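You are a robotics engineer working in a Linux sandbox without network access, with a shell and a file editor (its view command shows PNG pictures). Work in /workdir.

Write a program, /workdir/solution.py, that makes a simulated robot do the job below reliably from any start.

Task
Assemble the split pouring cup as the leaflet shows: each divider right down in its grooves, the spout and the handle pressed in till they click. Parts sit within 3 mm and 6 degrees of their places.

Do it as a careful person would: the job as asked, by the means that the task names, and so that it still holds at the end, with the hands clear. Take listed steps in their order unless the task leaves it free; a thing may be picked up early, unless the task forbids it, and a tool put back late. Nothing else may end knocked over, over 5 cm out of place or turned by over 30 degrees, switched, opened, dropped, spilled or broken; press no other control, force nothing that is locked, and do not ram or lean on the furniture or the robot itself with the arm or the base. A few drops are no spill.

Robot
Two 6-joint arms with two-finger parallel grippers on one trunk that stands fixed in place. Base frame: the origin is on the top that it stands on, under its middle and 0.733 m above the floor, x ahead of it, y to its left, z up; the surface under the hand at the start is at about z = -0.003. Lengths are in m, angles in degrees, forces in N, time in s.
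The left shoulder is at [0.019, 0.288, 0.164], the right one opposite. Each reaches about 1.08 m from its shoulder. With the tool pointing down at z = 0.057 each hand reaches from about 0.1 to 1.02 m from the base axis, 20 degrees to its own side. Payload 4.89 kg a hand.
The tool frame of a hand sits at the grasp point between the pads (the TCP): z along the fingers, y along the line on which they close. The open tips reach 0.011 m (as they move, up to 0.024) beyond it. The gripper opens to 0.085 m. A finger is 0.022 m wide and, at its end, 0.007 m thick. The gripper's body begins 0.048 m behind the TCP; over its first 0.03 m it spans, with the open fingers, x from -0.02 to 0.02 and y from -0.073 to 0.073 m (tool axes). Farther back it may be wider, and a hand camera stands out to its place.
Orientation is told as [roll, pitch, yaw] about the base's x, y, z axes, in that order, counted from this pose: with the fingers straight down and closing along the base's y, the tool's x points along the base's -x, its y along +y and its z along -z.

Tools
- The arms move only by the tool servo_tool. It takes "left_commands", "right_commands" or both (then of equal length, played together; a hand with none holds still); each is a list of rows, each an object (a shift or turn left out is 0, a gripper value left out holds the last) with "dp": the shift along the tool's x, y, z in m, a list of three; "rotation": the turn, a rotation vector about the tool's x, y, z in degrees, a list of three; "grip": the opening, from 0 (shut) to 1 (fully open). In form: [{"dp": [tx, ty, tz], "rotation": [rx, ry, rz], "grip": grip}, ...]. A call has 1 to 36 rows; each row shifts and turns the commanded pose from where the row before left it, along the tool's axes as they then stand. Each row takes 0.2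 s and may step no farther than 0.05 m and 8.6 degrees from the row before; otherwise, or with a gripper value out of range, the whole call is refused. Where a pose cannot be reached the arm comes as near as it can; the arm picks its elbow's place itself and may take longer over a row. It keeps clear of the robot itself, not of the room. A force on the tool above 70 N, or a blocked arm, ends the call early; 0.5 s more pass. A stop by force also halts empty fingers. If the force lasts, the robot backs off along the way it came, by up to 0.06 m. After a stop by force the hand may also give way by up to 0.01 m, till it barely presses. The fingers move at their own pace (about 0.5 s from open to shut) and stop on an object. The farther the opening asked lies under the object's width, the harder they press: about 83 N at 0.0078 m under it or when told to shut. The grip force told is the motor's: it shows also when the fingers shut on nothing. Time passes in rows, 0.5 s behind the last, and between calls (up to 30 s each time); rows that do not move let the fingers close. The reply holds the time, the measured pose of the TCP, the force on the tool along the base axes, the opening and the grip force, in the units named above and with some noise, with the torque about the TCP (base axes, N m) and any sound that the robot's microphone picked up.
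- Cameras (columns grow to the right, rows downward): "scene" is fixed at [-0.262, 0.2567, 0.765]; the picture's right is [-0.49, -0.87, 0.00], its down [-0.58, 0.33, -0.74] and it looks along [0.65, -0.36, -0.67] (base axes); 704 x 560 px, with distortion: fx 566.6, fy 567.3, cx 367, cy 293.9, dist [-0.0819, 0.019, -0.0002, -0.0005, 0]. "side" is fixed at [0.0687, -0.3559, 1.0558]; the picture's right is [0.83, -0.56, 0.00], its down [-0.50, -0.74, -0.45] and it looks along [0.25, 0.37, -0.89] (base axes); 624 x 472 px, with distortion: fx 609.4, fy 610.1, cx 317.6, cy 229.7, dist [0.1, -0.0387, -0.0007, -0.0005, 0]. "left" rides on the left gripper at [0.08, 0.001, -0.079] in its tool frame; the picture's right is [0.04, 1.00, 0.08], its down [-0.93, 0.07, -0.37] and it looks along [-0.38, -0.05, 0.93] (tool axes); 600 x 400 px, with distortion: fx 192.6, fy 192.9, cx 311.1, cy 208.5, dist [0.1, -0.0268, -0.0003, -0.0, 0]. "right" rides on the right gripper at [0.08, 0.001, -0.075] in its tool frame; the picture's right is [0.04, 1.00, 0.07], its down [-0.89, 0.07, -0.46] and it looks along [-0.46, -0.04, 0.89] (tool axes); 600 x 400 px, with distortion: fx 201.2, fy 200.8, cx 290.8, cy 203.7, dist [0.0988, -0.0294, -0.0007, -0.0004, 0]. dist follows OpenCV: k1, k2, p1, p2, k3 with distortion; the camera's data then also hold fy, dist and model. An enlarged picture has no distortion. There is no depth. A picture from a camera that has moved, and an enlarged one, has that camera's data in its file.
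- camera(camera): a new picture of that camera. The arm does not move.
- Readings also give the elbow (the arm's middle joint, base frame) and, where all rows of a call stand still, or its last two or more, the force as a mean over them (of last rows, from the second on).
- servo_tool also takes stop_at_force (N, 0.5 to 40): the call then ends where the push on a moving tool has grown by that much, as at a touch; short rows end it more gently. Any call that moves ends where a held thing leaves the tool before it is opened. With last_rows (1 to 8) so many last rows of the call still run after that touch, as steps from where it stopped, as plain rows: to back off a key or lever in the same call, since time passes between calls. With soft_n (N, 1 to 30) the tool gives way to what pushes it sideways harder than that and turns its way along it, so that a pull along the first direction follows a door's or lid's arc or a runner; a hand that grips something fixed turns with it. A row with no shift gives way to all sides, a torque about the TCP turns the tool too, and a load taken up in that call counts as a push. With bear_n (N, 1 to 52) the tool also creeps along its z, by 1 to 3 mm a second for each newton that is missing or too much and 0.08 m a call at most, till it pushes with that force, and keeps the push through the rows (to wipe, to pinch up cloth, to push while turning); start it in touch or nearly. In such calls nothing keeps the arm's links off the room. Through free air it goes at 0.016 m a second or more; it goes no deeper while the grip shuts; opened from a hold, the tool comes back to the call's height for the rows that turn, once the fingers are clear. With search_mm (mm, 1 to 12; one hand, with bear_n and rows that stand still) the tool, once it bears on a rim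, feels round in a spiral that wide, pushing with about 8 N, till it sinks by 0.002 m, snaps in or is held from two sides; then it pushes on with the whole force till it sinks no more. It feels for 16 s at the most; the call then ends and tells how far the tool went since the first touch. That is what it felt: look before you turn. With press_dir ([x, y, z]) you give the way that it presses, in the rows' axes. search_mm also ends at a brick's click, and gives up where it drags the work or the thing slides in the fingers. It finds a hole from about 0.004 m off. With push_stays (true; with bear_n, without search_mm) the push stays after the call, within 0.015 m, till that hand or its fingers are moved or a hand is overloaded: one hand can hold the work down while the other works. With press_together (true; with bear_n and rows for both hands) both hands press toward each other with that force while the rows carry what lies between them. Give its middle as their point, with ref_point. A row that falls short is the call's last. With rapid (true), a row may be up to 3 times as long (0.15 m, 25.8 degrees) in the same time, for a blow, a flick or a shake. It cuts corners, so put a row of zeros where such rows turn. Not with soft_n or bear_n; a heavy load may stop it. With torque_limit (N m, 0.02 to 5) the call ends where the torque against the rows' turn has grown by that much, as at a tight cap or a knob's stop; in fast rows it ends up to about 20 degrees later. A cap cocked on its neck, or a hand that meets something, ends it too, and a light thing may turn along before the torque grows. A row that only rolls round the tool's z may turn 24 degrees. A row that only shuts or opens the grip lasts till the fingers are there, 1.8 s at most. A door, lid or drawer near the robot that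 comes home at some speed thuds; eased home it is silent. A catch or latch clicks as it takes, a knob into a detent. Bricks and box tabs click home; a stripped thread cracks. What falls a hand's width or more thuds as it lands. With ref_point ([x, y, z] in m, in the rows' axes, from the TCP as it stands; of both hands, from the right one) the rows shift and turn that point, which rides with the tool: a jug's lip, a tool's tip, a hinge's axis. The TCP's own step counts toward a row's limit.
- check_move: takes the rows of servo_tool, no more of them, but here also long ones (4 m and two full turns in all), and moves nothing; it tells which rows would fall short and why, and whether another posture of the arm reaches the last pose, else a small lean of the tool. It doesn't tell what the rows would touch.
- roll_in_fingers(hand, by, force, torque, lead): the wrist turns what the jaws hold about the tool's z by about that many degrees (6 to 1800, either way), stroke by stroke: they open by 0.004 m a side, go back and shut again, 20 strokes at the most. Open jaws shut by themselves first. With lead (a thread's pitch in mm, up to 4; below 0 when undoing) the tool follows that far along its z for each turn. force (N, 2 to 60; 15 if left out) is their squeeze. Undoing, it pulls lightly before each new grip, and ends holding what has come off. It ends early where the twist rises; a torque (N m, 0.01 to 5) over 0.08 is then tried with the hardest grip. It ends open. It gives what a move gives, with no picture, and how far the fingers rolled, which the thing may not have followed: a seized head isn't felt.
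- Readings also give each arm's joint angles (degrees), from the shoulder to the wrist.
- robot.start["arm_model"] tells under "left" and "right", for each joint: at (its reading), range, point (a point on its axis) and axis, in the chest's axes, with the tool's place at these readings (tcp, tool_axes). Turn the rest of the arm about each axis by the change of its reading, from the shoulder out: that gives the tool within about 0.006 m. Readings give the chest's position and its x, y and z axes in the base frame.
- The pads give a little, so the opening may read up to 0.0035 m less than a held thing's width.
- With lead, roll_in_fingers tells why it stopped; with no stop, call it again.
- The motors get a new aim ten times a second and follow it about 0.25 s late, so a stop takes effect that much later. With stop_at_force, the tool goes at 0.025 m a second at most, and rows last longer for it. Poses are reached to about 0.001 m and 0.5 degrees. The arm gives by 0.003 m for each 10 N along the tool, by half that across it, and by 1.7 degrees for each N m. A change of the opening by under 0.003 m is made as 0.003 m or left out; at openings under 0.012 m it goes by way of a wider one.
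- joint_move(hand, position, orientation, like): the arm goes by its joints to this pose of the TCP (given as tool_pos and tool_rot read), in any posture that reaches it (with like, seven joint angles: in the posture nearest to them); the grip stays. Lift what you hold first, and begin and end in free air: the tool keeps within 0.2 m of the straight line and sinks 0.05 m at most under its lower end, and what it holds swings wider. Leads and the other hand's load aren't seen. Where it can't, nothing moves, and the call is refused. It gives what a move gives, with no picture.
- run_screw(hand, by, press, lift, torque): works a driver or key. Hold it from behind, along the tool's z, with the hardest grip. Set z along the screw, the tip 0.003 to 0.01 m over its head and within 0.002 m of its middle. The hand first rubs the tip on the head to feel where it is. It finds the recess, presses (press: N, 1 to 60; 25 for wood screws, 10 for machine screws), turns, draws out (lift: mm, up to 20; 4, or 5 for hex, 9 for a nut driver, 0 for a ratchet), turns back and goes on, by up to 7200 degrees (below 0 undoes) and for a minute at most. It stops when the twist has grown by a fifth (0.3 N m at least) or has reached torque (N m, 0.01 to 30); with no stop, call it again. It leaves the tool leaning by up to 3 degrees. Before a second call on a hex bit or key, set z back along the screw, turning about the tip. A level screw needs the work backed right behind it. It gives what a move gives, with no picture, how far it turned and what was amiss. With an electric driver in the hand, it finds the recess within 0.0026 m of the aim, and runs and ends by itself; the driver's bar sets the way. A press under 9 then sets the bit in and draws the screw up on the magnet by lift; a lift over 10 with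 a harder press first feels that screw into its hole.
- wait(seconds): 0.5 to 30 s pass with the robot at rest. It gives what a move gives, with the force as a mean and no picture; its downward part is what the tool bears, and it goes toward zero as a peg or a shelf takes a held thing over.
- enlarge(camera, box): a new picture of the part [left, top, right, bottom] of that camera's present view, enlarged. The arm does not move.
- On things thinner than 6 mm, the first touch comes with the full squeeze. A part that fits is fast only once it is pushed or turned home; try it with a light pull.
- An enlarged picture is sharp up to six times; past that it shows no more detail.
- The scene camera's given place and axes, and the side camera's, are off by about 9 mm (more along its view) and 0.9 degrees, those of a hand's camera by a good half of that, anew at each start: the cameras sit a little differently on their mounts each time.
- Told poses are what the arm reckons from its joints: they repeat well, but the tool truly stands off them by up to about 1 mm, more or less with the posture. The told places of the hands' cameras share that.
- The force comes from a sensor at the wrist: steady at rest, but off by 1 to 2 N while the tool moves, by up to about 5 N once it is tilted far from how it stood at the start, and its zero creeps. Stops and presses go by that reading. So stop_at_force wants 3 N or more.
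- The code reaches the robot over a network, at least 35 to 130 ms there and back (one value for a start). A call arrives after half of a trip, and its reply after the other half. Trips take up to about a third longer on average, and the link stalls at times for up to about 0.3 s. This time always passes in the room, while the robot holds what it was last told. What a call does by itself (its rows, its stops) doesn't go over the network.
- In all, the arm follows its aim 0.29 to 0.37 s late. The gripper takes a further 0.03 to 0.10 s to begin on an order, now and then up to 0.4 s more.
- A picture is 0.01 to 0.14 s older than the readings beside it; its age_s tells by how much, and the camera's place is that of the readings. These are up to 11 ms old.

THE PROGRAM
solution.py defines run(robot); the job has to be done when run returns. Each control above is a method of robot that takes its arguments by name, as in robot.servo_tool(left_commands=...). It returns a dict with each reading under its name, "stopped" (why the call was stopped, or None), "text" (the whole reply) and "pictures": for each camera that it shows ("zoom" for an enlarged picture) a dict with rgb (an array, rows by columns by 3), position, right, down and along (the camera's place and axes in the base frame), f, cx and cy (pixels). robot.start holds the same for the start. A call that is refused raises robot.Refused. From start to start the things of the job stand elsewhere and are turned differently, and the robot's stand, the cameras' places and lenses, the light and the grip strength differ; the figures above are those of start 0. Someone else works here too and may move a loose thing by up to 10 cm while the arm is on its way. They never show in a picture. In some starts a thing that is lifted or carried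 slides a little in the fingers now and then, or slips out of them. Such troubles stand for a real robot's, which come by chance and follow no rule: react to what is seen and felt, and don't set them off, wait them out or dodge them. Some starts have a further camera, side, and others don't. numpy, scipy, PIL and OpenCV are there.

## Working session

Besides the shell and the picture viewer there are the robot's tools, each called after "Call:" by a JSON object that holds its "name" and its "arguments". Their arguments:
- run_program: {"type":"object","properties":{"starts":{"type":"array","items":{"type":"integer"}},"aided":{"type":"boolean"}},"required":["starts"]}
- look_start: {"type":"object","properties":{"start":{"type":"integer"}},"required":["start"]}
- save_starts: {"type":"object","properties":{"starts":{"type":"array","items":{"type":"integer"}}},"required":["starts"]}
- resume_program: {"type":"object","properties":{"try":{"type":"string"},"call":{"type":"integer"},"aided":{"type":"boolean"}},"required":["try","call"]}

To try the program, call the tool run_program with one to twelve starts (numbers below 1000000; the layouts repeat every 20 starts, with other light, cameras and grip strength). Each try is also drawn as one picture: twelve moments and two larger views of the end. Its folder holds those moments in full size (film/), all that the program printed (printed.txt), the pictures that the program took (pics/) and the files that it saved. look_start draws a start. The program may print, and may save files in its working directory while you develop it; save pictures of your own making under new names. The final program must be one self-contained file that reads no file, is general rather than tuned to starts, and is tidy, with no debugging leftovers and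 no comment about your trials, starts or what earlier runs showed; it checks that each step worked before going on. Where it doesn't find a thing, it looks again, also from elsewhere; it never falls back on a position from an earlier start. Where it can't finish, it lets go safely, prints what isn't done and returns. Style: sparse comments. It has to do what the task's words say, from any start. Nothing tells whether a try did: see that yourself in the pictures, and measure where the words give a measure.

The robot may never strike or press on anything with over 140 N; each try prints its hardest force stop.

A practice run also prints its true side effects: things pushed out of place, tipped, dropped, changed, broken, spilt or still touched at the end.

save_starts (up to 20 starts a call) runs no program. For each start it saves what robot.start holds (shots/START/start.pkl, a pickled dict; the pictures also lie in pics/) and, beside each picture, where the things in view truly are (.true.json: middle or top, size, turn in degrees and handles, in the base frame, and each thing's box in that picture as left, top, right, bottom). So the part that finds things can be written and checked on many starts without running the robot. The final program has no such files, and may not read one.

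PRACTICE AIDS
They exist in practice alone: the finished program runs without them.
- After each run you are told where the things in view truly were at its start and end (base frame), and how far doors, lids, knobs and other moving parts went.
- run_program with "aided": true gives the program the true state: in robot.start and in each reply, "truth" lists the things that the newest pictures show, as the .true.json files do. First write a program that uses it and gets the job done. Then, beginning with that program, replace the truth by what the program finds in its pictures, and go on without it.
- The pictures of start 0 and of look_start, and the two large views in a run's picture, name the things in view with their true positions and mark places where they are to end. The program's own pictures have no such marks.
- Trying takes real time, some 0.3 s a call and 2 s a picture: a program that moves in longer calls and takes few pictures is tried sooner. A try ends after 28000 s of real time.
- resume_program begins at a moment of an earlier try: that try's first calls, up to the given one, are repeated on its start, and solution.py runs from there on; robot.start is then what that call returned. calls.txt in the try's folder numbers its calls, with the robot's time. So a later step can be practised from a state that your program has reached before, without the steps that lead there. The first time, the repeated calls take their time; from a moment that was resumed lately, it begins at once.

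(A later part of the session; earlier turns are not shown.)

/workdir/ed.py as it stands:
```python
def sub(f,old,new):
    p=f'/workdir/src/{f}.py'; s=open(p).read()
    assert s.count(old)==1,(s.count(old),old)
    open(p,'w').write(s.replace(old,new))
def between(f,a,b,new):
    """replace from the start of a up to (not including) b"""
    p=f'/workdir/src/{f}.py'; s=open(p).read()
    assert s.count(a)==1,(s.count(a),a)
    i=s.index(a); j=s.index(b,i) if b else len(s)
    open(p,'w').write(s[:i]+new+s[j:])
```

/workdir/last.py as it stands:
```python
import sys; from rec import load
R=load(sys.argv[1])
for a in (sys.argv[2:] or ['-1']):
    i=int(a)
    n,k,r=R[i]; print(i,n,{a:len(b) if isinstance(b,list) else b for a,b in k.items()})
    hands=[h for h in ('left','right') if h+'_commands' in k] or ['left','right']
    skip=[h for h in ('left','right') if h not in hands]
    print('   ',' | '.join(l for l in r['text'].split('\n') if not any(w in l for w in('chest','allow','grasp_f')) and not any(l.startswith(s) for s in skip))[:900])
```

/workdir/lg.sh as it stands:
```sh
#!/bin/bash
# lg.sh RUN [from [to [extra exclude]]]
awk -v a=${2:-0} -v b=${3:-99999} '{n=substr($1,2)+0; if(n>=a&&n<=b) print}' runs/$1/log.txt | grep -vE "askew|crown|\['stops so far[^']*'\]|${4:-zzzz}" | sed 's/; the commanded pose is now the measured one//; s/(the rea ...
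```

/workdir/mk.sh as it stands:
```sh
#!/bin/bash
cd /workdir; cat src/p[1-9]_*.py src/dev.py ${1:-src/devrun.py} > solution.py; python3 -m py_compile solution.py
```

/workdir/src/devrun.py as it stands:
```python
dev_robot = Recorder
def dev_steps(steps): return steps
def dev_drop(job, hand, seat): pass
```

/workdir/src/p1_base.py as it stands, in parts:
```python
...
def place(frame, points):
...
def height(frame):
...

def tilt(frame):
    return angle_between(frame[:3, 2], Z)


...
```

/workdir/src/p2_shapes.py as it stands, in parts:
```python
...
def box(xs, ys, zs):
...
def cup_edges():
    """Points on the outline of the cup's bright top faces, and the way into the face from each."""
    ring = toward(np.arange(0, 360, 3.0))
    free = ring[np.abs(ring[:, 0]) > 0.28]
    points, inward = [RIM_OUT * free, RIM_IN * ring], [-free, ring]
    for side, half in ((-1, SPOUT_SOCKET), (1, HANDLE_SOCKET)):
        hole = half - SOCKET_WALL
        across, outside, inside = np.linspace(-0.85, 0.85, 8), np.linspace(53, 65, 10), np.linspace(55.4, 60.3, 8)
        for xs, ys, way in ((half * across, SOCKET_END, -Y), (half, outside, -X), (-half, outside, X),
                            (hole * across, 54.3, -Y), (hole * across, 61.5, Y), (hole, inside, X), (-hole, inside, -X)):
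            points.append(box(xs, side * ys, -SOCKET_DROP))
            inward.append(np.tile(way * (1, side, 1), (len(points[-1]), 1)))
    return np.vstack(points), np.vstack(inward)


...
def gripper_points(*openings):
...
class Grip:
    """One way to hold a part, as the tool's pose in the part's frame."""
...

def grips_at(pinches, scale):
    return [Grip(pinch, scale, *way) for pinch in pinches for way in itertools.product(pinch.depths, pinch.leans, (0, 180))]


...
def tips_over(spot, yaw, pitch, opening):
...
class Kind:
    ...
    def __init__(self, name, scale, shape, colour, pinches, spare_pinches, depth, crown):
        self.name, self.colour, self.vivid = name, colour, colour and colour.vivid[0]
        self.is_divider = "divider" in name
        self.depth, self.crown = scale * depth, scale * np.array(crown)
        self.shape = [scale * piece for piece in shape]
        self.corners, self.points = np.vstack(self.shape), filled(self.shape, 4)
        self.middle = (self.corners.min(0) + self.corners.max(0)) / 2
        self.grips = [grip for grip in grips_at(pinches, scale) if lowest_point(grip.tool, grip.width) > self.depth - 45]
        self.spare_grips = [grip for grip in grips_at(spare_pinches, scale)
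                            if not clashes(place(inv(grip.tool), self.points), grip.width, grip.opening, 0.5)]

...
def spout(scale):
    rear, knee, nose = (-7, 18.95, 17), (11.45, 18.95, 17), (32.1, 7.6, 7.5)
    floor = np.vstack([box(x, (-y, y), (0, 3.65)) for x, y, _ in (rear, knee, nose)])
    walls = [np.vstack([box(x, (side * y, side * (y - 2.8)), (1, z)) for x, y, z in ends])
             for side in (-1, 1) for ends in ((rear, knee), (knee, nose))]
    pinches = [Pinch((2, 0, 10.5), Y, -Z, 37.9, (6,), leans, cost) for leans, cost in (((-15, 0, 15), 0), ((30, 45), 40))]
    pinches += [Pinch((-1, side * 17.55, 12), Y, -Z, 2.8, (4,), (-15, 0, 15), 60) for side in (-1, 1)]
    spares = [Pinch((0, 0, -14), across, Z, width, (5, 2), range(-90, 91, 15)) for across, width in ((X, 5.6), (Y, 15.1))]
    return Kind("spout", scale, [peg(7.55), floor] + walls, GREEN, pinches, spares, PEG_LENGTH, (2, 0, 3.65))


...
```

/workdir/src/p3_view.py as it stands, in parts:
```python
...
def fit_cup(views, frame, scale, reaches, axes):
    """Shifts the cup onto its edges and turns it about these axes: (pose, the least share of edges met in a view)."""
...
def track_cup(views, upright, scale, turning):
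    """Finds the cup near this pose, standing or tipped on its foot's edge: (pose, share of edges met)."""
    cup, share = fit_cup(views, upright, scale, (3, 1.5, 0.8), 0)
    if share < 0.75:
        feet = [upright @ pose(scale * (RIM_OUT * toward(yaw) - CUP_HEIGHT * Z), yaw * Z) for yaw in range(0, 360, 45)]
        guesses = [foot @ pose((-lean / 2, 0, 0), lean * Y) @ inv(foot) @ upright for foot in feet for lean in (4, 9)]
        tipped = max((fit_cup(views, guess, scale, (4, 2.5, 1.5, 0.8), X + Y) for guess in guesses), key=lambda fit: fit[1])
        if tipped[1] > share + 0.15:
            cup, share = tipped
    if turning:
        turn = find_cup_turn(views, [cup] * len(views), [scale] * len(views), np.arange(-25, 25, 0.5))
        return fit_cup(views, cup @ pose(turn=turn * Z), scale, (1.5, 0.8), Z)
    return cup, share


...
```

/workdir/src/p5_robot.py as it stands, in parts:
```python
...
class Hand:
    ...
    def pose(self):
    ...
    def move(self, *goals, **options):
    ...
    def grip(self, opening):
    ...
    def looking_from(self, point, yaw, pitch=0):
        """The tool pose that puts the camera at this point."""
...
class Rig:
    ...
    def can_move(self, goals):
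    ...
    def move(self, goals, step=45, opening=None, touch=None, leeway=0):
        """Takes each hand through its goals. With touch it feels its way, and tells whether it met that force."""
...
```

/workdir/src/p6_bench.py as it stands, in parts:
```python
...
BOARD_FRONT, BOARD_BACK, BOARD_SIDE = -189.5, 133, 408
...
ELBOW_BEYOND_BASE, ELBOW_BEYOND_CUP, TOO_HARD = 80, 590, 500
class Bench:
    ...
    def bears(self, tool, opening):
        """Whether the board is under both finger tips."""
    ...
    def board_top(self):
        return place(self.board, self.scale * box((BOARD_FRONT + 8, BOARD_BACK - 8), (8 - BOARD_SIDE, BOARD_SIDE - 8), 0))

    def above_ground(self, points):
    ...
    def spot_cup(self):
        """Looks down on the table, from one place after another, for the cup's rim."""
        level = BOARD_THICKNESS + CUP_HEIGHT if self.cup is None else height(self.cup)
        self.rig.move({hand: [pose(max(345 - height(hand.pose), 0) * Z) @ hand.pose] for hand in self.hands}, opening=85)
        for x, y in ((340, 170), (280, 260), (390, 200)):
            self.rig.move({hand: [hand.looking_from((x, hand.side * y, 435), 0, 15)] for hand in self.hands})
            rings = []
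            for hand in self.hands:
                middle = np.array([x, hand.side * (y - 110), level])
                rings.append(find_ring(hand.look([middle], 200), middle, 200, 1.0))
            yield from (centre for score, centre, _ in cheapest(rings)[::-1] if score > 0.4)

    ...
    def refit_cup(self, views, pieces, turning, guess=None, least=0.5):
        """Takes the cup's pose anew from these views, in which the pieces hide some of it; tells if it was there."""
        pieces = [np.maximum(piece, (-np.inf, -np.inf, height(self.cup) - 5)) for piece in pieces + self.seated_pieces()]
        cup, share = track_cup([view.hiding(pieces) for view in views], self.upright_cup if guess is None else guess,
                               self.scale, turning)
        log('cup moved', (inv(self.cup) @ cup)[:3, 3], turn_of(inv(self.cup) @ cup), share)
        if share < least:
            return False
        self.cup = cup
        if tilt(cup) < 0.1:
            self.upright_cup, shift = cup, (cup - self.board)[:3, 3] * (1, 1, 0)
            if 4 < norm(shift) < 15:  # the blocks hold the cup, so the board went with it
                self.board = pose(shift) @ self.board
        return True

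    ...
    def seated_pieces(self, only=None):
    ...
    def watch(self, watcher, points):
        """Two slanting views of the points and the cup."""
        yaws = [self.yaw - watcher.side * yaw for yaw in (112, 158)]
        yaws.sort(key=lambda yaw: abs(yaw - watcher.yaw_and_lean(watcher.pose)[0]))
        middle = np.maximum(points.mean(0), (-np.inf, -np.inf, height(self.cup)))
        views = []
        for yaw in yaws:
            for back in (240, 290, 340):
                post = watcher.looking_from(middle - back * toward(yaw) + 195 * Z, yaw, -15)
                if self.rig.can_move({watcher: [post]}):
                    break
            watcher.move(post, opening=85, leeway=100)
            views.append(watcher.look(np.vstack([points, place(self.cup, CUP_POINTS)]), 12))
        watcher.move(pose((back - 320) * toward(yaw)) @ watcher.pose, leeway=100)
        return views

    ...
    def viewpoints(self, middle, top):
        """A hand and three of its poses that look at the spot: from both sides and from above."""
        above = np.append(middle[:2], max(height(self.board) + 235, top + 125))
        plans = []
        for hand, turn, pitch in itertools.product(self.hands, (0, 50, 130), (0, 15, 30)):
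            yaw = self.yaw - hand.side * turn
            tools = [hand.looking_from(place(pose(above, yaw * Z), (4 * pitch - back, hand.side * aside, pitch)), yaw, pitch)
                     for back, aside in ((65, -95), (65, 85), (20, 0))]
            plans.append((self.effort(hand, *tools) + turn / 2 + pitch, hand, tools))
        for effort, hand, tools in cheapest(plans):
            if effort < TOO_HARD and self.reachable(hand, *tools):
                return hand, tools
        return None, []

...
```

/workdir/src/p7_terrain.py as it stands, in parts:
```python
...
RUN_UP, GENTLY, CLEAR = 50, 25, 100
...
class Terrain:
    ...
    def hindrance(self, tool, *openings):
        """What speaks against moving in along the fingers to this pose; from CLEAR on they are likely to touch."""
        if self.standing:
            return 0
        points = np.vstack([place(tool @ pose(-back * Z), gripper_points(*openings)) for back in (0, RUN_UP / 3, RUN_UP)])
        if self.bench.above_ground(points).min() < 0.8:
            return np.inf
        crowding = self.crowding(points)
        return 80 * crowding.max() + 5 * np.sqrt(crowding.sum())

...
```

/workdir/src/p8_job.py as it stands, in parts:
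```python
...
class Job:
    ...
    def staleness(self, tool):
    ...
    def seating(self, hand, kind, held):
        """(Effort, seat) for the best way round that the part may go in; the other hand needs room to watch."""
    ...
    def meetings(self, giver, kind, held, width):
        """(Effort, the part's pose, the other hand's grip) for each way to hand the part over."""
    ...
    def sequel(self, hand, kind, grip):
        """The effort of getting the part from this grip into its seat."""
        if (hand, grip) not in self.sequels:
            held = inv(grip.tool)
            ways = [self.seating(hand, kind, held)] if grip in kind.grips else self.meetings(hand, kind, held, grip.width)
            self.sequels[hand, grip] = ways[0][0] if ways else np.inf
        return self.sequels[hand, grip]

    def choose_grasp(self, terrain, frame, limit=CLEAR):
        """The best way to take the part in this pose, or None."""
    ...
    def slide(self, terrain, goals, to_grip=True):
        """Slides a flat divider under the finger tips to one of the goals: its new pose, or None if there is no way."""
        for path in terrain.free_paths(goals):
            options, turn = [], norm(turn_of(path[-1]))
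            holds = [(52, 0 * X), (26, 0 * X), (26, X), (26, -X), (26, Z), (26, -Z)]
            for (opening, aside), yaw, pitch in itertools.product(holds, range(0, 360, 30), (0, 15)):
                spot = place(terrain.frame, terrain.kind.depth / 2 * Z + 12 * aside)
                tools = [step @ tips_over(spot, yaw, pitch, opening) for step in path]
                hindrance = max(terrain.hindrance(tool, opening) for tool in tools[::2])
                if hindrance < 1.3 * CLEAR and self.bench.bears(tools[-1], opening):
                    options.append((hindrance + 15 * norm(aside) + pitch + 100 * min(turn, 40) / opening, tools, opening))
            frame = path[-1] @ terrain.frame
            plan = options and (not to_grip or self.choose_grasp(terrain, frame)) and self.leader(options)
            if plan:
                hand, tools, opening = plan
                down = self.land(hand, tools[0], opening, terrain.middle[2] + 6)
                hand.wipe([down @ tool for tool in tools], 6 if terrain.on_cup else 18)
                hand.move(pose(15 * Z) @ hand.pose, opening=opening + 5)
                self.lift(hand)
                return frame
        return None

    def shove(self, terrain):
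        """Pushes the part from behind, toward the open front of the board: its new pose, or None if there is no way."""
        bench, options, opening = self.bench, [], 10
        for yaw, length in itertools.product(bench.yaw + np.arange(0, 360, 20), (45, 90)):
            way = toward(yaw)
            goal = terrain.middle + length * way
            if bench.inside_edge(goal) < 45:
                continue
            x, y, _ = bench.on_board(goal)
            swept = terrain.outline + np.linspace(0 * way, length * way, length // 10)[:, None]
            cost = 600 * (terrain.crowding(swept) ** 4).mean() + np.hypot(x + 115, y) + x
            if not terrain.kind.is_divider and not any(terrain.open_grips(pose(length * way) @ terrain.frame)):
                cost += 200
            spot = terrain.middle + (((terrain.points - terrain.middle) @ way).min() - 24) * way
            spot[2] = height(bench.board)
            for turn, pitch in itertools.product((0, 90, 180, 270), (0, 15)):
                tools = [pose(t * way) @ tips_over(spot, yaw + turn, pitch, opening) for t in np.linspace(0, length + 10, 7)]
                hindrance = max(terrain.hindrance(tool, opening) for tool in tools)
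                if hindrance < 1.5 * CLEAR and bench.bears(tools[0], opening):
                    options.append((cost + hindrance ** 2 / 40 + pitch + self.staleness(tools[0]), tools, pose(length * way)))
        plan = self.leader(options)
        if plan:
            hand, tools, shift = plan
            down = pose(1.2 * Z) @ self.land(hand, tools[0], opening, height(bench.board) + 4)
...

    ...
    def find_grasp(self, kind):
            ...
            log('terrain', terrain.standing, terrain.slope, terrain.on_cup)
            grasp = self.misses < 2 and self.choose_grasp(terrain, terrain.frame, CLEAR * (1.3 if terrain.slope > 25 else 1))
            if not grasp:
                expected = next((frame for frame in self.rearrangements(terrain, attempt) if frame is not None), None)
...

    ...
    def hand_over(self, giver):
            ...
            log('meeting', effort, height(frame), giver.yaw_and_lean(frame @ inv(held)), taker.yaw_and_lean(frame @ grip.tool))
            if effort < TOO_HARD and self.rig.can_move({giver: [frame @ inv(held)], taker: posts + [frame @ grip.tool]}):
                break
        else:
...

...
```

```bash
cd /workdir && python3 - <<'E'
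from ed import *
sub('p2_shapes',"(hole * across, 61.5, Y), (hole, inside, X), (-hole, inside, -X)):","(hole * across, 61.5, Y),\n                            (hole, inside, X), (-hole, inside, -X)):")
sub('p2_shapes',"    return [Grip(pinch, scale, *way) for pinch in pinches for way in itertools","    return [Grip(pinch, scale, *way)\n            for pinch in pinches for way in itertools")
sub('p2_shapes',"grips_at(pinches, scale) if lowest_point","grips_at(pinches, scale)\n                      if lowest_point")
sub('p2_shapes',"(6,), leans, cost) for leans, cost in (((-15","(6,), leans, cost)\n               for leans, cost in (((-15")
sub('p2_shapes',"range(-90, 91, 15)) for across","range(-90, 91, 15))\n              for across")
sub('p3_view',"""        tipped = max((fit_cup(views, guess, scale, (4, 2.5, 1.5, 0.8), X + Y) for guess in guesses), key=lambda fit: fit[1])
""","""        fits = [fit_cup(views, guess, scale, (4, 2.5, 1.5, 0.8), X + Y) for guess in guesses]
        tipped = max(fits, key=lambda fit: fit[1])
""")
sub('p6_bench',"""        return place(self.board, self.scale * box((BOARD_FRONT + 8, BOARD_BACK - 8), (8 - BOARD_SIDE, BOARD_SIDE - 8), 0))
""","""        corners = box((BOARD_FRONT + 8, BOARD_BACK - 8), (8 - BOARD_SIDE, BOARD_SIDE - 8), 0)
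        return place(self.board, self.scale * corners)
""")
sub('p6_bench',"""        self.rig.move({hand: [pose(max(345 - height(hand.pose), 0) * Z) @ hand.pose] for hand in self.hands}, opening=85)
""","""        raised = {hand: [pose(max(345 - height(hand.pose), 0) * Z) @ hand.pose] for hand in self.hands}
        self.rig.move(raised, opening=85)
""")
sub('p6_bench',"""        pieces = [np.maximum(piece, (-np.inf, -np.inf, height(self.cup) - 5)) for piece in pieces + self.seated_pieces()]
""","""        pieces = [no_lower_than(height(self.cup) - 5, piece) for piece in pieces + self.seated_pieces()]
""")
sub('p6_bench',"np.maximum(points.mean(0), (-np.inf, -np.inf, height(self.cup)))","no_lower_than(height(self.cup), points.mean(0))")
sub('p1_base',"def tilt(frame):","def no_lower_than(level, points):\n    return np.maximum(points, (-np.inf, -np.inf, level))\n\n\ndef tilt(frame):")
sub('p6_bench',"""            tools = [hand.looking_from(place(pose(above, yaw * Z), (4 * pitch - back, hand.side * aside, pitch)), yaw, pitch)
                     for back, aside in ((65, -95), (65, 85), (20, 0))]
""","""            posts = [(4 * pitch - back, hand.side * aside, pitch) for back, aside in ((65, -95), (65, 85), (20, 0))]
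            tools = [hand.looking_from(post, yaw, pitch) for post in place(pose(above, yaw * Z), posts)]
""")
sub('p7_terrain',"""        points = np.vstack([place(tool @ pose(-back * Z), gripper_points(*openings)) for back in (0, RUN_UP / 3, RUN_UP)])
""","""        points = place(tool, np.vstack([gripper_points(*openings) - back * Z for back in (0, RUN_UP / 3, RUN_UP)]))
""")
sub('p8_job',"""            held = inv(grip.tool)
            ways = [self.seating(hand, kind, held)] if grip in kind.grips else self.meetings(hand, kind, held, grip.width)
""","""            if grip in kind.grips:
                ways = [self.seating(hand, kind, inv(grip.tool))]
            else:
                ways = self.meetings(hand, kind, inv(grip.tool), grip.width)
""")
sub('p8_job',"""                    options.append((hindrance + 15 * norm(aside) + pitch + 100 * min(turn, 40) / opening, tools, opening))
""","""                    cost = hindrance + 15 * norm(aside) + pitch + 100 * min(turn, 40) / opening
                    options.append((cost, tools, opening))
""")
sub('p8_job',"""                tools = [pose(t * way) @ tips_over(spot, yaw + turn, pitch, opening) for t in np.linspace(0, length + 10, 7)]
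                hindrance = max(terrain.hindrance(tool, opening) for tool in tools)
                if hindrance < 1.5 * CLEAR and bench.bears(tools[0], opening):
                    options.append((cost + hindrance ** 2 / 40 + pitch + self.staleness(tools[0]), tools, pose(length * way)))
""","""                first = tips_over(spot, yaw + turn, pitch, opening)
                tools = [pose(t * way) @ first for t in np.linspace(0, length + 10, 7)]
                hindrance = max(terrain.hindrance(tool, opening) for tool in tools)
                if hindrance < 1.5 * CLEAR and bench.bears(first, opening):
                    total = cost + hindrance ** 2 / 40 + pitch + self.staleness(first)
                    options.append((total, tools, pose(length * way)))
""")
sub('p8_job',"""            grasp = self.misses < 2 and self.choose_grasp(terrain, terrain.frame, CLEAR * (1.3 if terrain.slope > 25 else 1))
""","""            limit = CLEAR * (1.3 if terrain.slope > 25 else 1)
            grasp = self.misses < 2 and self.choose_grasp(terrain, terrain.frame, limit)
""")
sub('p8_job',"""            if effort < TOO_HARD and self.rig.can_move({giver: [frame @ inv(held)], taker: posts + [frame @ grip.tool]}):
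""","""            goals = {giver: [frame @ inv(held)], taker: posts + [frame @ grip.tool]}
            if effort < TOO_HARD and self.rig.can_move(goals):
""")
E
python3 mkfinal.py; ./mk.sh
```

```text
1708 lines; long: []
```

Call:
{"name": "run_program", "arguments": {"starts": [120,121,122,123,124,125,126,127,128,129,130,131]}}

```text
start 120: the program ran to its end; ended at 973 s after 630 calls; force stops 0; side effects: none; picture: runs/025_start120/film.png
truly, at the start (base frame, m): wide divider middle [0.382, -0.267, 0.06], turned -75.0 degrees; medium divider middle [0.285, 0.105, 0.06], turned -75.0 degrees; medium divider middle [0.398, -0.331, 0.06], turned -75.0 degrees; narrow divider middle [0.365, -0.204, 0.06], turned -75.0 degrees; narrow divider middle [0.268, 0.169, 0.06], turned -75.0 degrees; cup spout middle [0.274, -0.264, 0.048], turned -115.0 degrees; cup handle middle [0.16, 0.119, 0.052], turned -150.0 degrees; split cup leaflet middle [0.549, 0.01, 0.129], turned -75.0 degrees; split pouring cup middle [0.325, -0.048, 0.049], turned -165.0 degrees; split cup work board middle [0.297, -0.056, 0.035], turned -75.0 degrees
truly, at the end (base frame, m): wide divider middle [0.326, -0.047, 0.06], turned 10.0 degrees; medium divider middle [0.31, -0.05, 0.06], turned 10.0 degrees; medium divider middle [0.342, -0.045, 0.06], turned 10.0 degrees; narrow divider middle [0.295, -0.053, 0.06], turned 10.0 degrees; narrow divider middle [0.356, -0.042, 0.06], turned 10.0 degrees; cup spout middle [0.338, -0.117, 0.082], turned -170.0 degrees; cup handle middle [0.313, 0.025, 0.062], turned -169.0 degrees
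wide divider: stopped in row 12 (right hand): the held thing left the tool; the commanded pose is now the measured one
wide divider: the grip missed
wide divider: the wide divider isn't seen in the hand
The cup is assembled.

start 121: the program ran to its end; ended at 575 s after 406 calls; force stops 0; side effects: none; picture: runs/025_start121/film.png
truly, at the start (base frame, m): wide divider middle [0.405, -0.253, 0.059], turned -84.0 degrees; medium divider middle [0.36, 0.148, 0.059], turned -84.0 degrees; medium divider middle [0.412, -0.322, 0.059], turned -84.0 degrees; narrow divider middle [0.397, -0.185, 0.059], turned -84.0 degrees; narrow divider middle [0.352, 0.216, 0.059], turned -84.0 degrees; cup spout middle [0.293, -0.234, 0.047], turned -124.0 degrees; cup handle middle [0.233, 0.181, 0.051], turned -159.0 degrees; split cup leaflet middle [0.623, -0.004, 0.125], turned -84.0 degrees; split pouring cup middle [0.378, -0.017, 0.048], turned -174.0 degrees; split cup work board middle [0.349, -0.021, 0.033], turned -84.0 degrees
truly, at the end (base frame, m): wide divider middle [0.379, -0.019, 0.059], turned 7.0 degrees; medium divider middle [0.363, -0.021, 0.059], turned -173.0 degrees; medium divider middle [0.396, -0.016, 0.059], turned 7.0 degrees; narrow divider middle [0.347, -0.022, 0.059], turned 7.0 degrees; narrow divider middle [0.412, -0.014, 0.059], turned -173.0 degrees; cup spout middle [0.388, -0.09, 0.082], turned -174.0 degrees; cup handle middle [0.369, 0.059, 0.061], turned -173.0 degrees
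The cup is assembled.

start 122: the program ran to its end; ended at 534 s after 402 calls; force stops 0; side effects: none; picture: runs/025_start122/film.png
truly, at the start (base frame, m): wide divider middle [0.333, -0.195, 0.059], turned -94.0 degrees; medium divider middle [0.361, 0.211, 0.059], turned -94.0 degrees; medium divider middle [0.328, -0.264, 0.059], turned -94.0 degrees; narrow divider middle [0.338, -0.126, 0.059], turned -94.0 degrees; narrow divider middle [0.366, 0.28, 0.059], turned -94.0 degrees; cup spout middle [0.226, -0.155, 0.047], turned -134.0 degrees; cup handle middle [0.241, 0.267, 0.051], turned -169.0 degrees; split cup leaflet middle [0.592, 0.013, 0.125], turned -94.0 degrees; split pouring cup middle [0.35, 0.044, 0.048], turned 176.0 degrees; split cup work board middle [0.32, 0.046, 0.033], turned -94.0 degrees
truly, at the end (base frame, m): wide divider middle [0.351, 0.044, 0.059], turned -3.0 degrees; medium divider middle [0.334, 0.044, 0.059], turned 177.0 degrees; medium divider middle [0.367, 0.043, 0.059], turned -3.0 degrees; narrow divider middle [0.318, 0.046, 0.059], turned -3.0 degrees; narrow divider middle [0.383, 0.042, 0.059], turned 177.0 degrees; cup spout middle [0.346, -0.03, 0.083], turned 176.0 degrees; cup handle middle [0.355, 0.122, 0.061], turned 177.0 degrees
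The cup is assembled.

start 123: the program ran to its end; ended at 577 s after 412 calls; force stops 0; side effects: none; picture: runs/025_start123/film.png
truly, at the start (base frame, m): wide divider middle [0.367, -0.258, 0.06], turned -94.0 degrees; medium divider middle [0.394, 0.121, 0.06], turned -94.0 degrees; medium divider middle [0.362, -0.322, 0.06], turned -94.0 degrees; narrow divider middle [0.371, -0.193, 0.06], turned -94.0 degrees; narrow divider middle [0.399, 0.185, 0.06], turned -94.0 degrees; cup spout middle [0.261, -0.212, 0.049], turned 46.0 degrees; cup handle middle [0.282, 0.173, 0.053], turned -169.0 degrees; split cup leaflet middle [0.614, -0.052, 0.131], turned -94.0 degrees; split pouring cup middle [0.383, -0.035, 0.05], turned 176.0 degrees; split cup work board middle [0.355, -0.033, 0.036], turned -94.0 degrees
truly, at the end (base frame, m): wide divider middle [0.384, -0.035, 0.06], turned -5.0 degrees; medium divider middle [0.368, -0.034, 0.06], turned 175.0 degrees; medium divider middle [0.399, -0.036, 0.06], turned -5.0 degrees; narrow divider middle [0.353, -0.033, 0.06], turned -5.0 degrees; narrow divider middle [0.414, -0.038, 0.06], turned 175.0 degrees; cup spout middle [0.377, -0.104, 0.082], turned 173.0 degrees; cup handle middle [0.389, 0.037, 0.062], turned 176.0 degrees
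The cup is assembled.

start 124: the program ran to its end; ended at 561 s after 418 calls; force stops 0; side effects: none; picture: runs/025_start124/film.png
truly, at the start (base frame, m): wide divider middle [0.352, -0.306, 0.059], turned -98.0 degrees; medium divider middle [0.408, 0.071, 0.059], turned -98.0 degrees; medium divider middle [0.342, -0.371, 0.059], turned -98.0 degrees; narrow divider middle [0.361, -0.242, 0.059], turned -98.0 degrees; narrow divider middle [0.417, 0.135, 0.059], turned -98.0 degrees; cup spout middle [0.255, -0.261, 0.047], turned -138.0 degrees; cup handle middle [0.3, 0.132, 0.051], turned -173.0 degrees; split cup leaflet middle [0.618, -0.108, 0.129], turned -98.0 degrees; split pouring cup middle [0.385, -0.085, 0.048], turned 172.0 degrees; split cup work board middle [0.357, -0.081, 0.034], turned -98.0 degrees
truly, at the end (base frame, m): wide divider middle [0.386, -0.085, 0.059], turned -11.0 degrees; medium divider middle [0.401, -0.086, 0.059], turned -11.0 degrees; medium divider middle [0.37, -0.081, 0.059], turned -11.0 degrees; narrow divider middle [0.355, -0.078, 0.059], turned -11.0 degrees; narrow divider middle [0.416, -0.09, 0.059], turned 169.0 degrees; cup spout middle [0.373, -0.152, 0.081], turned 169.0 degrees; cup handle middle [0.399, -0.012, 0.061], turned 170.0 degrees
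The cup is assembled.

start 125: the simulator could not run this start; take another

start 126: the program ran to its end; ended at 777 s after 527 calls; force stops 1, the hardest at 73 N; side effects: none; picture: runs/025_start126/film.png
truly, at the start (base frame, m): wide divider middle [0.393, -0.271, 0.059], turned -80.0 degrees; medium divider middle [0.321, 0.128, 0.059], turned -80.0 degrees; medium divider middle [0.405, -0.339, 0.059], turned -80.0 degrees; narrow divider middle [0.38, -0.203, 0.059], turned -80.0 degrees; narrow divider middle [0.309, 0.196, 0.059], turned -80.0 degrees; cup spout middle [0.28, -0.259, 0.047], turned -120.0 degrees; cup handle middle [0.191, 0.152, 0.051], turned -155.0 degrees; split cup leaflet middle [0.593, -0.007, 0.125], turned -80.0 degrees; split pouring cup middle [0.35, -0.037, 0.048], turned -170.0 degrees; split cup work board middle [0.321, -0.042, 0.033], turned -80.0 degrees
truly, at the end (base frame, m): wide divider middle [0.351, -0.035, 0.059], turned 10.0 degrees; medium divider middle [0.335, -0.039, 0.059], turned -170.0 degrees; medium divider middle [0.367, -0.033, 0.059], turned 10.0 degrees; narrow divider middle [0.319, -0.042, 0.059], turned 10.0 degrees; narrow divider middle [0.383, -0.031, 0.059], turned -170.0 degrees; cup spout middle [0.364, -0.108, 0.083], turned -170.0 degrees; cup handle middle [0.337, 0.041, 0.062], turned -169.0 degrees
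medium divider: stopped in row 2 (right hand): the force on the tool passed its limit at 73 N (the readings are from after the stop); the commanded pose is now the measured one
The cup is assembled.

start 127: the program ran to its end; ended at 584 s after 415 calls; force stops 0; side effects: none; picture: runs/025_start127/film.png
truly, at the start (base frame, m): wide divider middle [0.397, -0.222, 0.057], turned -76.0 degrees; medium divider middle [0.307, 0.147, 0.057], turned -76.0 degrees; medium divider middle [0.413, -0.285, 0.057], turned -76.0 degrees; narrow divider middle [0.382, -0.159, 0.057], turned -76.0 degrees; narrow divider middle [0.291, 0.21, 0.057], turned -76.0 degrees; cup spout middle [0.291, -0.217, 0.045], turned -116.0 degrees; cup handle middle [0.184, 0.162, 0.049], turned -151.0 degrees; split cup leaflet middle [0.57, 0.056, 0.127], turned -77.0 degrees; split pouring cup middle [0.344, -0.005, 0.046], turned -166.0 degrees; split cup work board middle [0.317, -0.012, 0.032], turned -76.0 degrees
truly, at the end (base frame, m): wide divider middle [0.344, -0.004, 0.057], turned 10.0 degrees; medium divider middle [0.359, -0.001, 0.057], turned -170.0 degrees; medium divider middle [0.329, -0.007, 0.057], turned 10.0 degrees; narrow divider middle [0.314, -0.01, 0.057], turned 10.0 degrees; narrow divider middle [0.374, 0.001, 0.057], turned -170.0 degrees; cup spout middle [0.356, -0.072, 0.079], turned -170.0 degrees; cup handle middle [0.331, 0.067, 0.059], turned -169.0 degrees
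The cup is assembled.

start 128: the program ran to its end; ended at 547 s after 412 calls; force stops 0; side effects: none; picture: runs/025_start128/film.png
truly, at the start (base frame, m): wide divider middle [0.385, -0.219, 0.057], turned -92.0 degrees; medium divider middle [0.398, 0.168, 0.057], turned -92.0 degrees; medium divider middle [0.382, -0.285, 0.057], turned -92.0 degrees; narrow divider middle [0.387, -0.153, 0.057], turned -92.0 degrees; narrow divider middle [0.4, 0.234, 0.057], turned -92.0 degrees; cup spout middle [0.28, -0.17, 0.045], turned 45.0 degrees; cup handle middle [0.281, 0.217, 0.049], turned -167.0 degrees; split cup leaflet middle [0.623, 0.001, 0.125], turned -92.0 degrees; split pouring cup middle [0.392, 0.009, 0.046], turned 178.0 degrees; split cup work board middle [0.364, 0.01, 0.032], turned -92.0 degrees
truly, at the end (base frame, m): wide divider middle [0.393, 0.009, 0.057], turned 1.0 degrees; medium divider middle [0.377, 0.008, 0.057], turned -179.0 degrees; medium divider middle [0.409, 0.009, 0.057], turned 1.0 degrees; narrow divider middle [0.424, 0.01, 0.057], turned 1.0 degrees; narrow divider middle [0.362, 0.008, 0.057], turned -179.0 degrees; cup spout middle [0.394, -0.062, 0.079], turned -179.0 degrees; cup handle middle [0.391, 0.083, 0.059], turned -179.0 degrees
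The cup is assembled.

start 129: the program ran to its end; ended at 579 s after 418 calls; force stops 0; side effects: none; picture: runs/025_start129/film.png
truly, at the start (base frame, m): wide divider middle [0.436, -0.218, 0.058], turned -79.0 degrees; medium divider middle [0.365, 0.164, 0.058], turned -79.0 degrees; medium divider middle [0.449, -0.283, 0.058], turned -79.0 degrees; narrow divider middle [0.424, -0.153, 0.058], turned -79.0 degrees; narrow divider middle [0.352, 0.229, 0.058], turned -79.0 degrees; cup spout middle [0.328, -0.207, 0.046], turned -119.0 degrees; cup handle middle [0.24, 0.187, 0.05], turned -154.0 degrees; split cup leaflet middle [0.629, 0.028, 0.127], turned -80.0 degrees; split pouring cup middle [0.394, 0.007, 0.047], turned -169.0 degrees; split cup work board middle [0.366, 0.001, 0.033], turned -79.0 degrees
truly, at the end (base frame, m): wide divider middle [0.395, 0.007, 0.058], turned 15.0 degrees; medium divider middle [0.379, 0.003, 0.058], turned -165.0 degrees; medium divider middle [0.41, 0.011, 0.058], turned 15.0 degrees; narrow divider middle [0.425, 0.015, 0.058], turned 15.0 degrees; narrow divider middle [0.364, -0.001, 0.058], turned -165.0 degrees; cup spout middle [0.413, -0.061, 0.081], turned -167.0 degrees; cup handle middle [0.375, 0.08, 0.06], turned -164.0 degrees
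The cup is assembled.

start 130: the program ran to its end; ended at 573 s after 396 calls; force stops 0; side effects: none; picture: runs/025_start130/film.png
truly, at the start (base frame, m): wide divider middle [0.407, -0.129, 0.063], turned -86.0 degrees; medium divider middle [0.377, 0.266, 0.063], turned -86.0 degrees; medium divider middle [0.412, -0.197, 0.063], turned -86.0 degrees; narrow divider middle [0.402, -0.062, 0.063], turned -86.0 degrees; narrow divider middle [0.371, 0.333, 0.063], turned -86.0 degrees; cup spout middle [0.299, -0.108, 0.051], turned -126.0 degrees; cup handle middle [0.253, 0.301, 0.055], turned -161.0 degrees; split cup leaflet middle [0.621, 0.119, 0.131], turned -86.0 degrees; split pouring cup middle [0.389, 0.101, 0.052], turned -176.0 degrees; split cup work board middle [0.36, 0.099, 0.038], turned -86.0 degrees
truly, at the end (base frame, m): wide divider middle [0.39, 0.101, 0.063], turned 7.0 degrees; medium divider middle [0.374, 0.099, 0.063], turned -173.0 degrees; medium divider middle [0.406, 0.103, 0.063], turned 7.0 degrees; narrow divider middle [0.358, 0.097, 0.063], turned -173.0 degrees; narrow divider middle [0.422, 0.105, 0.063], turned -173.0 degrees; cup spout middle [0.399, 0.03, 0.086], turned -173.0 degrees; cup handle middle [0.381, 0.177, 0.065], turned -173.0 degrees
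The cup is assembled.

start 131: the program ran to its end; ended at 543 s after 408 calls; force stops 0; side effects: none; picture: runs/025_start131/film.png
truly, at the start (base frame, m): wide divider middle [0.373, -0.259, 0.059], turned -77.0 degrees; medium divider middle [0.287, 0.119, 0.059], turned -77.0 degrees; medium divider middle [0.387, -0.324, 0.059], turned -77.0 degrees; narrow divider middle [0.358, -0.195, 0.059], turned -77.0 degrees; narrow divider middle [0.272, 0.184, 0.059], turned -77.0 degrees; cup spout middle [0.255, -0.245, 0.047], turned 63.0 degrees; cup handle middle [0.162, 0.137, 0.051], turned -152.0 degrees; split cup leaflet middle [0.548, 0.015, 0.128], turned -77.0 degrees; split pouring cup middle [0.322, -0.037, 0.048], turned -167.0 degrees; split cup work board middle [0.295, -0.043, 0.034], turned -77.0 degrees
truly, at the end (base frame, m): wide divider middle [0.323, -0.037, 0.059], turned 15.0 degrees; medium divider middle [0.307, -0.04, 0.059], turned -165.0 degrees; medium divider middle [0.338, -0.032, 0.059], turned 15.0 degrees; narrow divider middle [0.292, -0.043, 0.059], turned 15.0 degrees; narrow divider middle [0.352, -0.029, 0.059], turned 14.0 degrees; cup spout middle [0.34, -0.104, 0.082], turned -165.0 degrees; cup handle middle [0.303, 0.036, 0.061], turned -165.0 degrees
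The cup is assembled.
```

```bash
cd /workdir; n=$(grep -m1 "TROUBLE" runs/025_start126/log.txt | sed -E 's/^\[([0-9]+)\].*/\1/'); echo $n; ./lg.sh 025_start126 $((n-60)) $((n+40)) "released|lumps"; python3 last.py 025_start126 $((n-3)) $((n-2)) $((n-1)) $n | cut -c1-700
```

```text
182
[129] held medium right [0.95 0.78] d [ 0.3 -0. -0.1] r [ 0. -0. -0.2]
[129] cup moved [-0.11 0.24 -0.62] [0. 0. 0.] 0.909
[133] down -3.381 0.622 [-0.7 0.4 1.2]
[134] push 2.5 0.622 [-1.1 1.3 5.5]
[135] push 5.0 0.622 [-1.9 2.4 12.5]
[147] cup moved [ 1.52 -0.47 -0.23] [0. 0. 1.03] 0.437
[147] seated medium right [0.69 0.84] d [-1.5 -2.3 1.7] r [0.6 0.2 1.1]
[153] find medium right [0.99 0.99] d [ -0.4 -307.9 51.9] r [ 0.9 -0.2 -0.1]
[153] terrain True 89.071 False
[153] plan 84.487 right True 2.5 hindrance 0 [ 0. 0. 77.97] [ 0. 0. -1.] (10.09163650752123, ([ 0.93, -0.19, -0. ]))
[156] pre medium right 0.9926470588235294 d [ -0.4 -307.9 51.9] r [ 0.9 -0.2 -0.1]
[159] gripped right 2.4 2.5 [-0.6 2.3 0.7] 79.1
[159] way out [ 0. 0. 25.]
[169] held medium left [0.95 0.98] d [-1. 0.8 -1. ] r [ 0.2 0.2 -0.1]
[169] cup moved [ 2. -0.77 0.16] [0. 0. 1.2] 0.962
[181] held medium left [0.86 0.82] d [-0.3 0.6 0.9] r [ 0.9 0.8 -0.1]
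[181] cup moved [ 0.17 0.24 -0. ] [0. 0. 0.] 0.944
[182] >> 252.7 ['stopped in row 2 (right hand): the force on the tool passed its limit at 73 N ']
[182] TROUBLE stopped in row 2 (right hand): the force on the tool passed its limit at 73 N 
[198] cup moved [-0.06 0.09 0.1 ] [0. 0. 0.02] 0.929
[198] seated medium left [0.9 0.9] d [-0.8 0. 0.3] r [0.7 0.2 0.2]
[213] find medium right [0.18 0.01] d [-125.6 -50.1 9.3] r [-1.6 5.2 -3.4]
[215] find medium right [0.71 0.9 1. ] d [-128.6 -50.6 1.7] r [87.5 -0.7 -0.2]
[215] terrain False 2.531 False
[215] slide 5.828 [-54.86 -21.93 0.61] 000000
[215] plan 253.094 left False 75.218 hindrance 0.0 [-39.59 -11. 37.61] [ 0. -1. 0.] (10.177035530386547, ([-2.51, -0.31, -0. ]))
[217] touch 37.672 right 0.0 (0.611756876198001, ([0., 0., 0.])) [-128.45 -41.19 30.38] [-186.42 -53.09 30.38]
179 servo_tool {'left_commands': 7}
    time_s: 249.8 | left_tool_pos: [0.3651, 0.0968, 0.301] | left_tool_rot: [0.2, -15.2, -102.0] | left_force: [-0.6, -0.6, -1.1] | left_wrist_torque: [0.02, -0.1, 0.02] | left_gripper_width: 0.0852 | left_joint angles: [20.4, -13.6, 0.0, 110.5, 99.3, 75.0, -81.3] | left_elbow: [-0.036, 0.4479, 0.5771]
180 enlarge {'camera': 'left', 'box': 4}
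    3.19 times; it has an f, cx and cy of its own
181 servo_tool {'left_commands': 3}
    time_s: 251.3 | left_tool_pos: [0.3821, 0.1751, 0.3009] | left_tool_rot: [0.1, -15.2, -102.1] | left_force: [-0.9, -0.2, -0.4] | left_wrist_torque: [-0.01, -0.16, 0.02] | left_gripper_width: 0.0852 | left_joint angles: [8.1, -18.3, 0.0, 112.9, 93.6, 74.8, -94.1] | left_elbow: [-0.0729, 0.4321, 0.568]
182 servo_tool {'right_commands': 2}
    time_s: 252.7 | right_tool_pos: [0.3356, -0.0406, 0.209] | right_tool_rot: [-1.1, -1.4, 101.4] | right_force: [-1.1, 0.4, 5.0] | right_wrist_torque: [0.05, 0.02, 0.0] | right_gripper_width: 0.0024 | right_joint angles: [36.9, -3.3, 0.0, 114.3, 112.6, 89.2, -64.4] | right_elbow: [0.0359, -0.4289, 0.588] | stops so far: 1, the hardest at 73 N | stopped in row 2 (right hand): the force on the tool passed its limit at 73 N (the readings are from after the stop); the commanded pose is now the measured one
```

```bash
cd /workdir && ./lq.sh 025_start120 40 310
```

```text
[44] find wide right [0.99 0.93] d [ -0.5 -226 49] r [ 1.3 -0.5 -0.1]
[53] gripped right 2.3 2.383 [-0.1 0.4 0.1] 60
[69] seated wide left [0.56 0.2 ] d [ 0.7 -1.7 30] r [ 1.6 6.1 -7.4]
[84] find wide right [0.32 0.37] d [ 2.5 2.3 77] r [-3.7 5.9 83]
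[86] find wide right [0.29 0.32 0.59] d [ 5.8 4.5 75] r [-53 -55 -86]
[91] find wide right [0.43 0.34] d [ 5.2 -7.3 74] r [ 77. -96 58]
[93] find wide right [0.13 0.22 0.97] d [ 3.6 -2.4 76] r [ 85 -101 47]
[99] find wide left [0. 0.] d [ 80 43 -18] r [-1.1 1.8 59. ]
[101] find wide left [0. 0. 0.18] d [ 129. -147 -410. ] r [ -4.8 -147 23]
[116] find wide right [0.32 0.37] d [ 2.8 2.9 78] r [-4.1 5.4 83]
[118] find wide right [0.36 0.28 0.49] d [ 5.9 4.9 76] r [-52 49 69]
[123] find wide right [0.47 0.38] d [ -0. -229 -11] r [ 0.7 -20 -178]
[125] find wide right [0.34 0.34 0.29] d [ -5. -224 0.6] r [-179 0.1 -0.7]
[130] find wide right [0.38 0.36] d [ 5.8 -6.6 74] r [ 77 -97 58]
[132] find wide right [0.3 0.28 0.88] d [ 3.5 -9.2 70] r [ 75 -91 56. ]
[132] plan 238 left False 2.383 hindrance 0.0 [29 0. 15. ] [-0.91 0. 0.42] (-84, ([ 3.43, -4.31, 0. ]))
[142] gripped left 2.3 2.383 [-1.5 0. -0.4] 60
[142] way out [-4.75 -0.51 79]
[151] meet wide right [0.28 0.45 0.56] d [-1.3 -1.6 -2.7] r [2.1 1. 0. ]
[155] gripped right 0.0 2.383 [-3.6 -3.3 -0.8] 56
[155] TROUBLE the grip missed
[170] seated wide right [0. 0.] d [ 20. -8.2 -27] r [ 0.6 -2.6 28]
[185] find wide right [0.05 0.32] d [-196 3.4 45] r [ 64 -22 -0. ]
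[187] find wide right [0.61 0.5 0.99] d [-184 -0.7 50] r [-179. -0.1 -0.5]
[187] plan 282 left False 2.383 hindrance 0.0 [-5.07 0. 16] [-0.42 0. 0.91] (15, ([ 1.07, 24, -0. ]))
[195] gripped left 2.3 2.383 [-0.3 -0.9 0.7] 60
[204] meet wide right [0.43 0.43 0.14] d [-2.3 -0.5 5.2] r [ 0. -2.7 1. ]
[204] TROUBLE the wide isn't seen in the hand
[219] seated wide right [0. 0.] d [ 14 3.2 -21] r [ 0.1 -0.1 47]
[234] find wide right [0.33 0.12] d [-111 -5.7 49] r [-7.1 -9.8 -7.4]
[236] find wide right [0.92 0.92 0.86] d [-122 -0.3 47] r [ 127 0.7 -126]
[236] plan 226 right False 2.383 hindrance 0.0 [-28 0. 49] [1. 0. 0.] (15, ([ 0.06, -0.4 , -0. ]))
[243] gripped right 2.3 2.383 [-0.3 -0.1 0.2] 60
[252] meet wide left [0.67 0.84 0.85] d [-0.2 -1.1 0.1] r [-0.3 -0.2 -0.2]
[257] gripped left 2.3 2.383 [-1. -2.5 -0.3] 60
[297] seated wide right [0.95 0.89] d [0.5 0.3 0.1] r [ 0.5 -0.2 -0. ]
[303] find medium left [0.85 0.98] d [ 0.6 158 49] r [ 0.9 -0.3 0.1]
```

```bash
cd /workdir && cat show.py | head -50; python3 show.py 025_start126 147 025_start120 151 025_start120 204 024_start18 575
```

```text
"""show.py run call [run call ...]: the fit whose last view is that call"""
from off import *
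ims=[]; a=[x for x in sys.argv[1:] if x[0]!='-']
for run,call in zip(a[::2],a[1::2]):
    d=Run(run); f=[f for f in d.fits if f['calls'][-1]<=int(call)][-1]; k=d.kinds[f['name']]
    for v in d.views(f):
        ims.append(overlay(v,k,f['frame']))
        if '-l' in sys.argv: ims.append(grey3(likeness(v,k)))
n=len(f['calls'])*(2 if '-l' in sys.argv else 1)
mont(ims,'v/a.png',n,scale=min(1,2.6/n))
```

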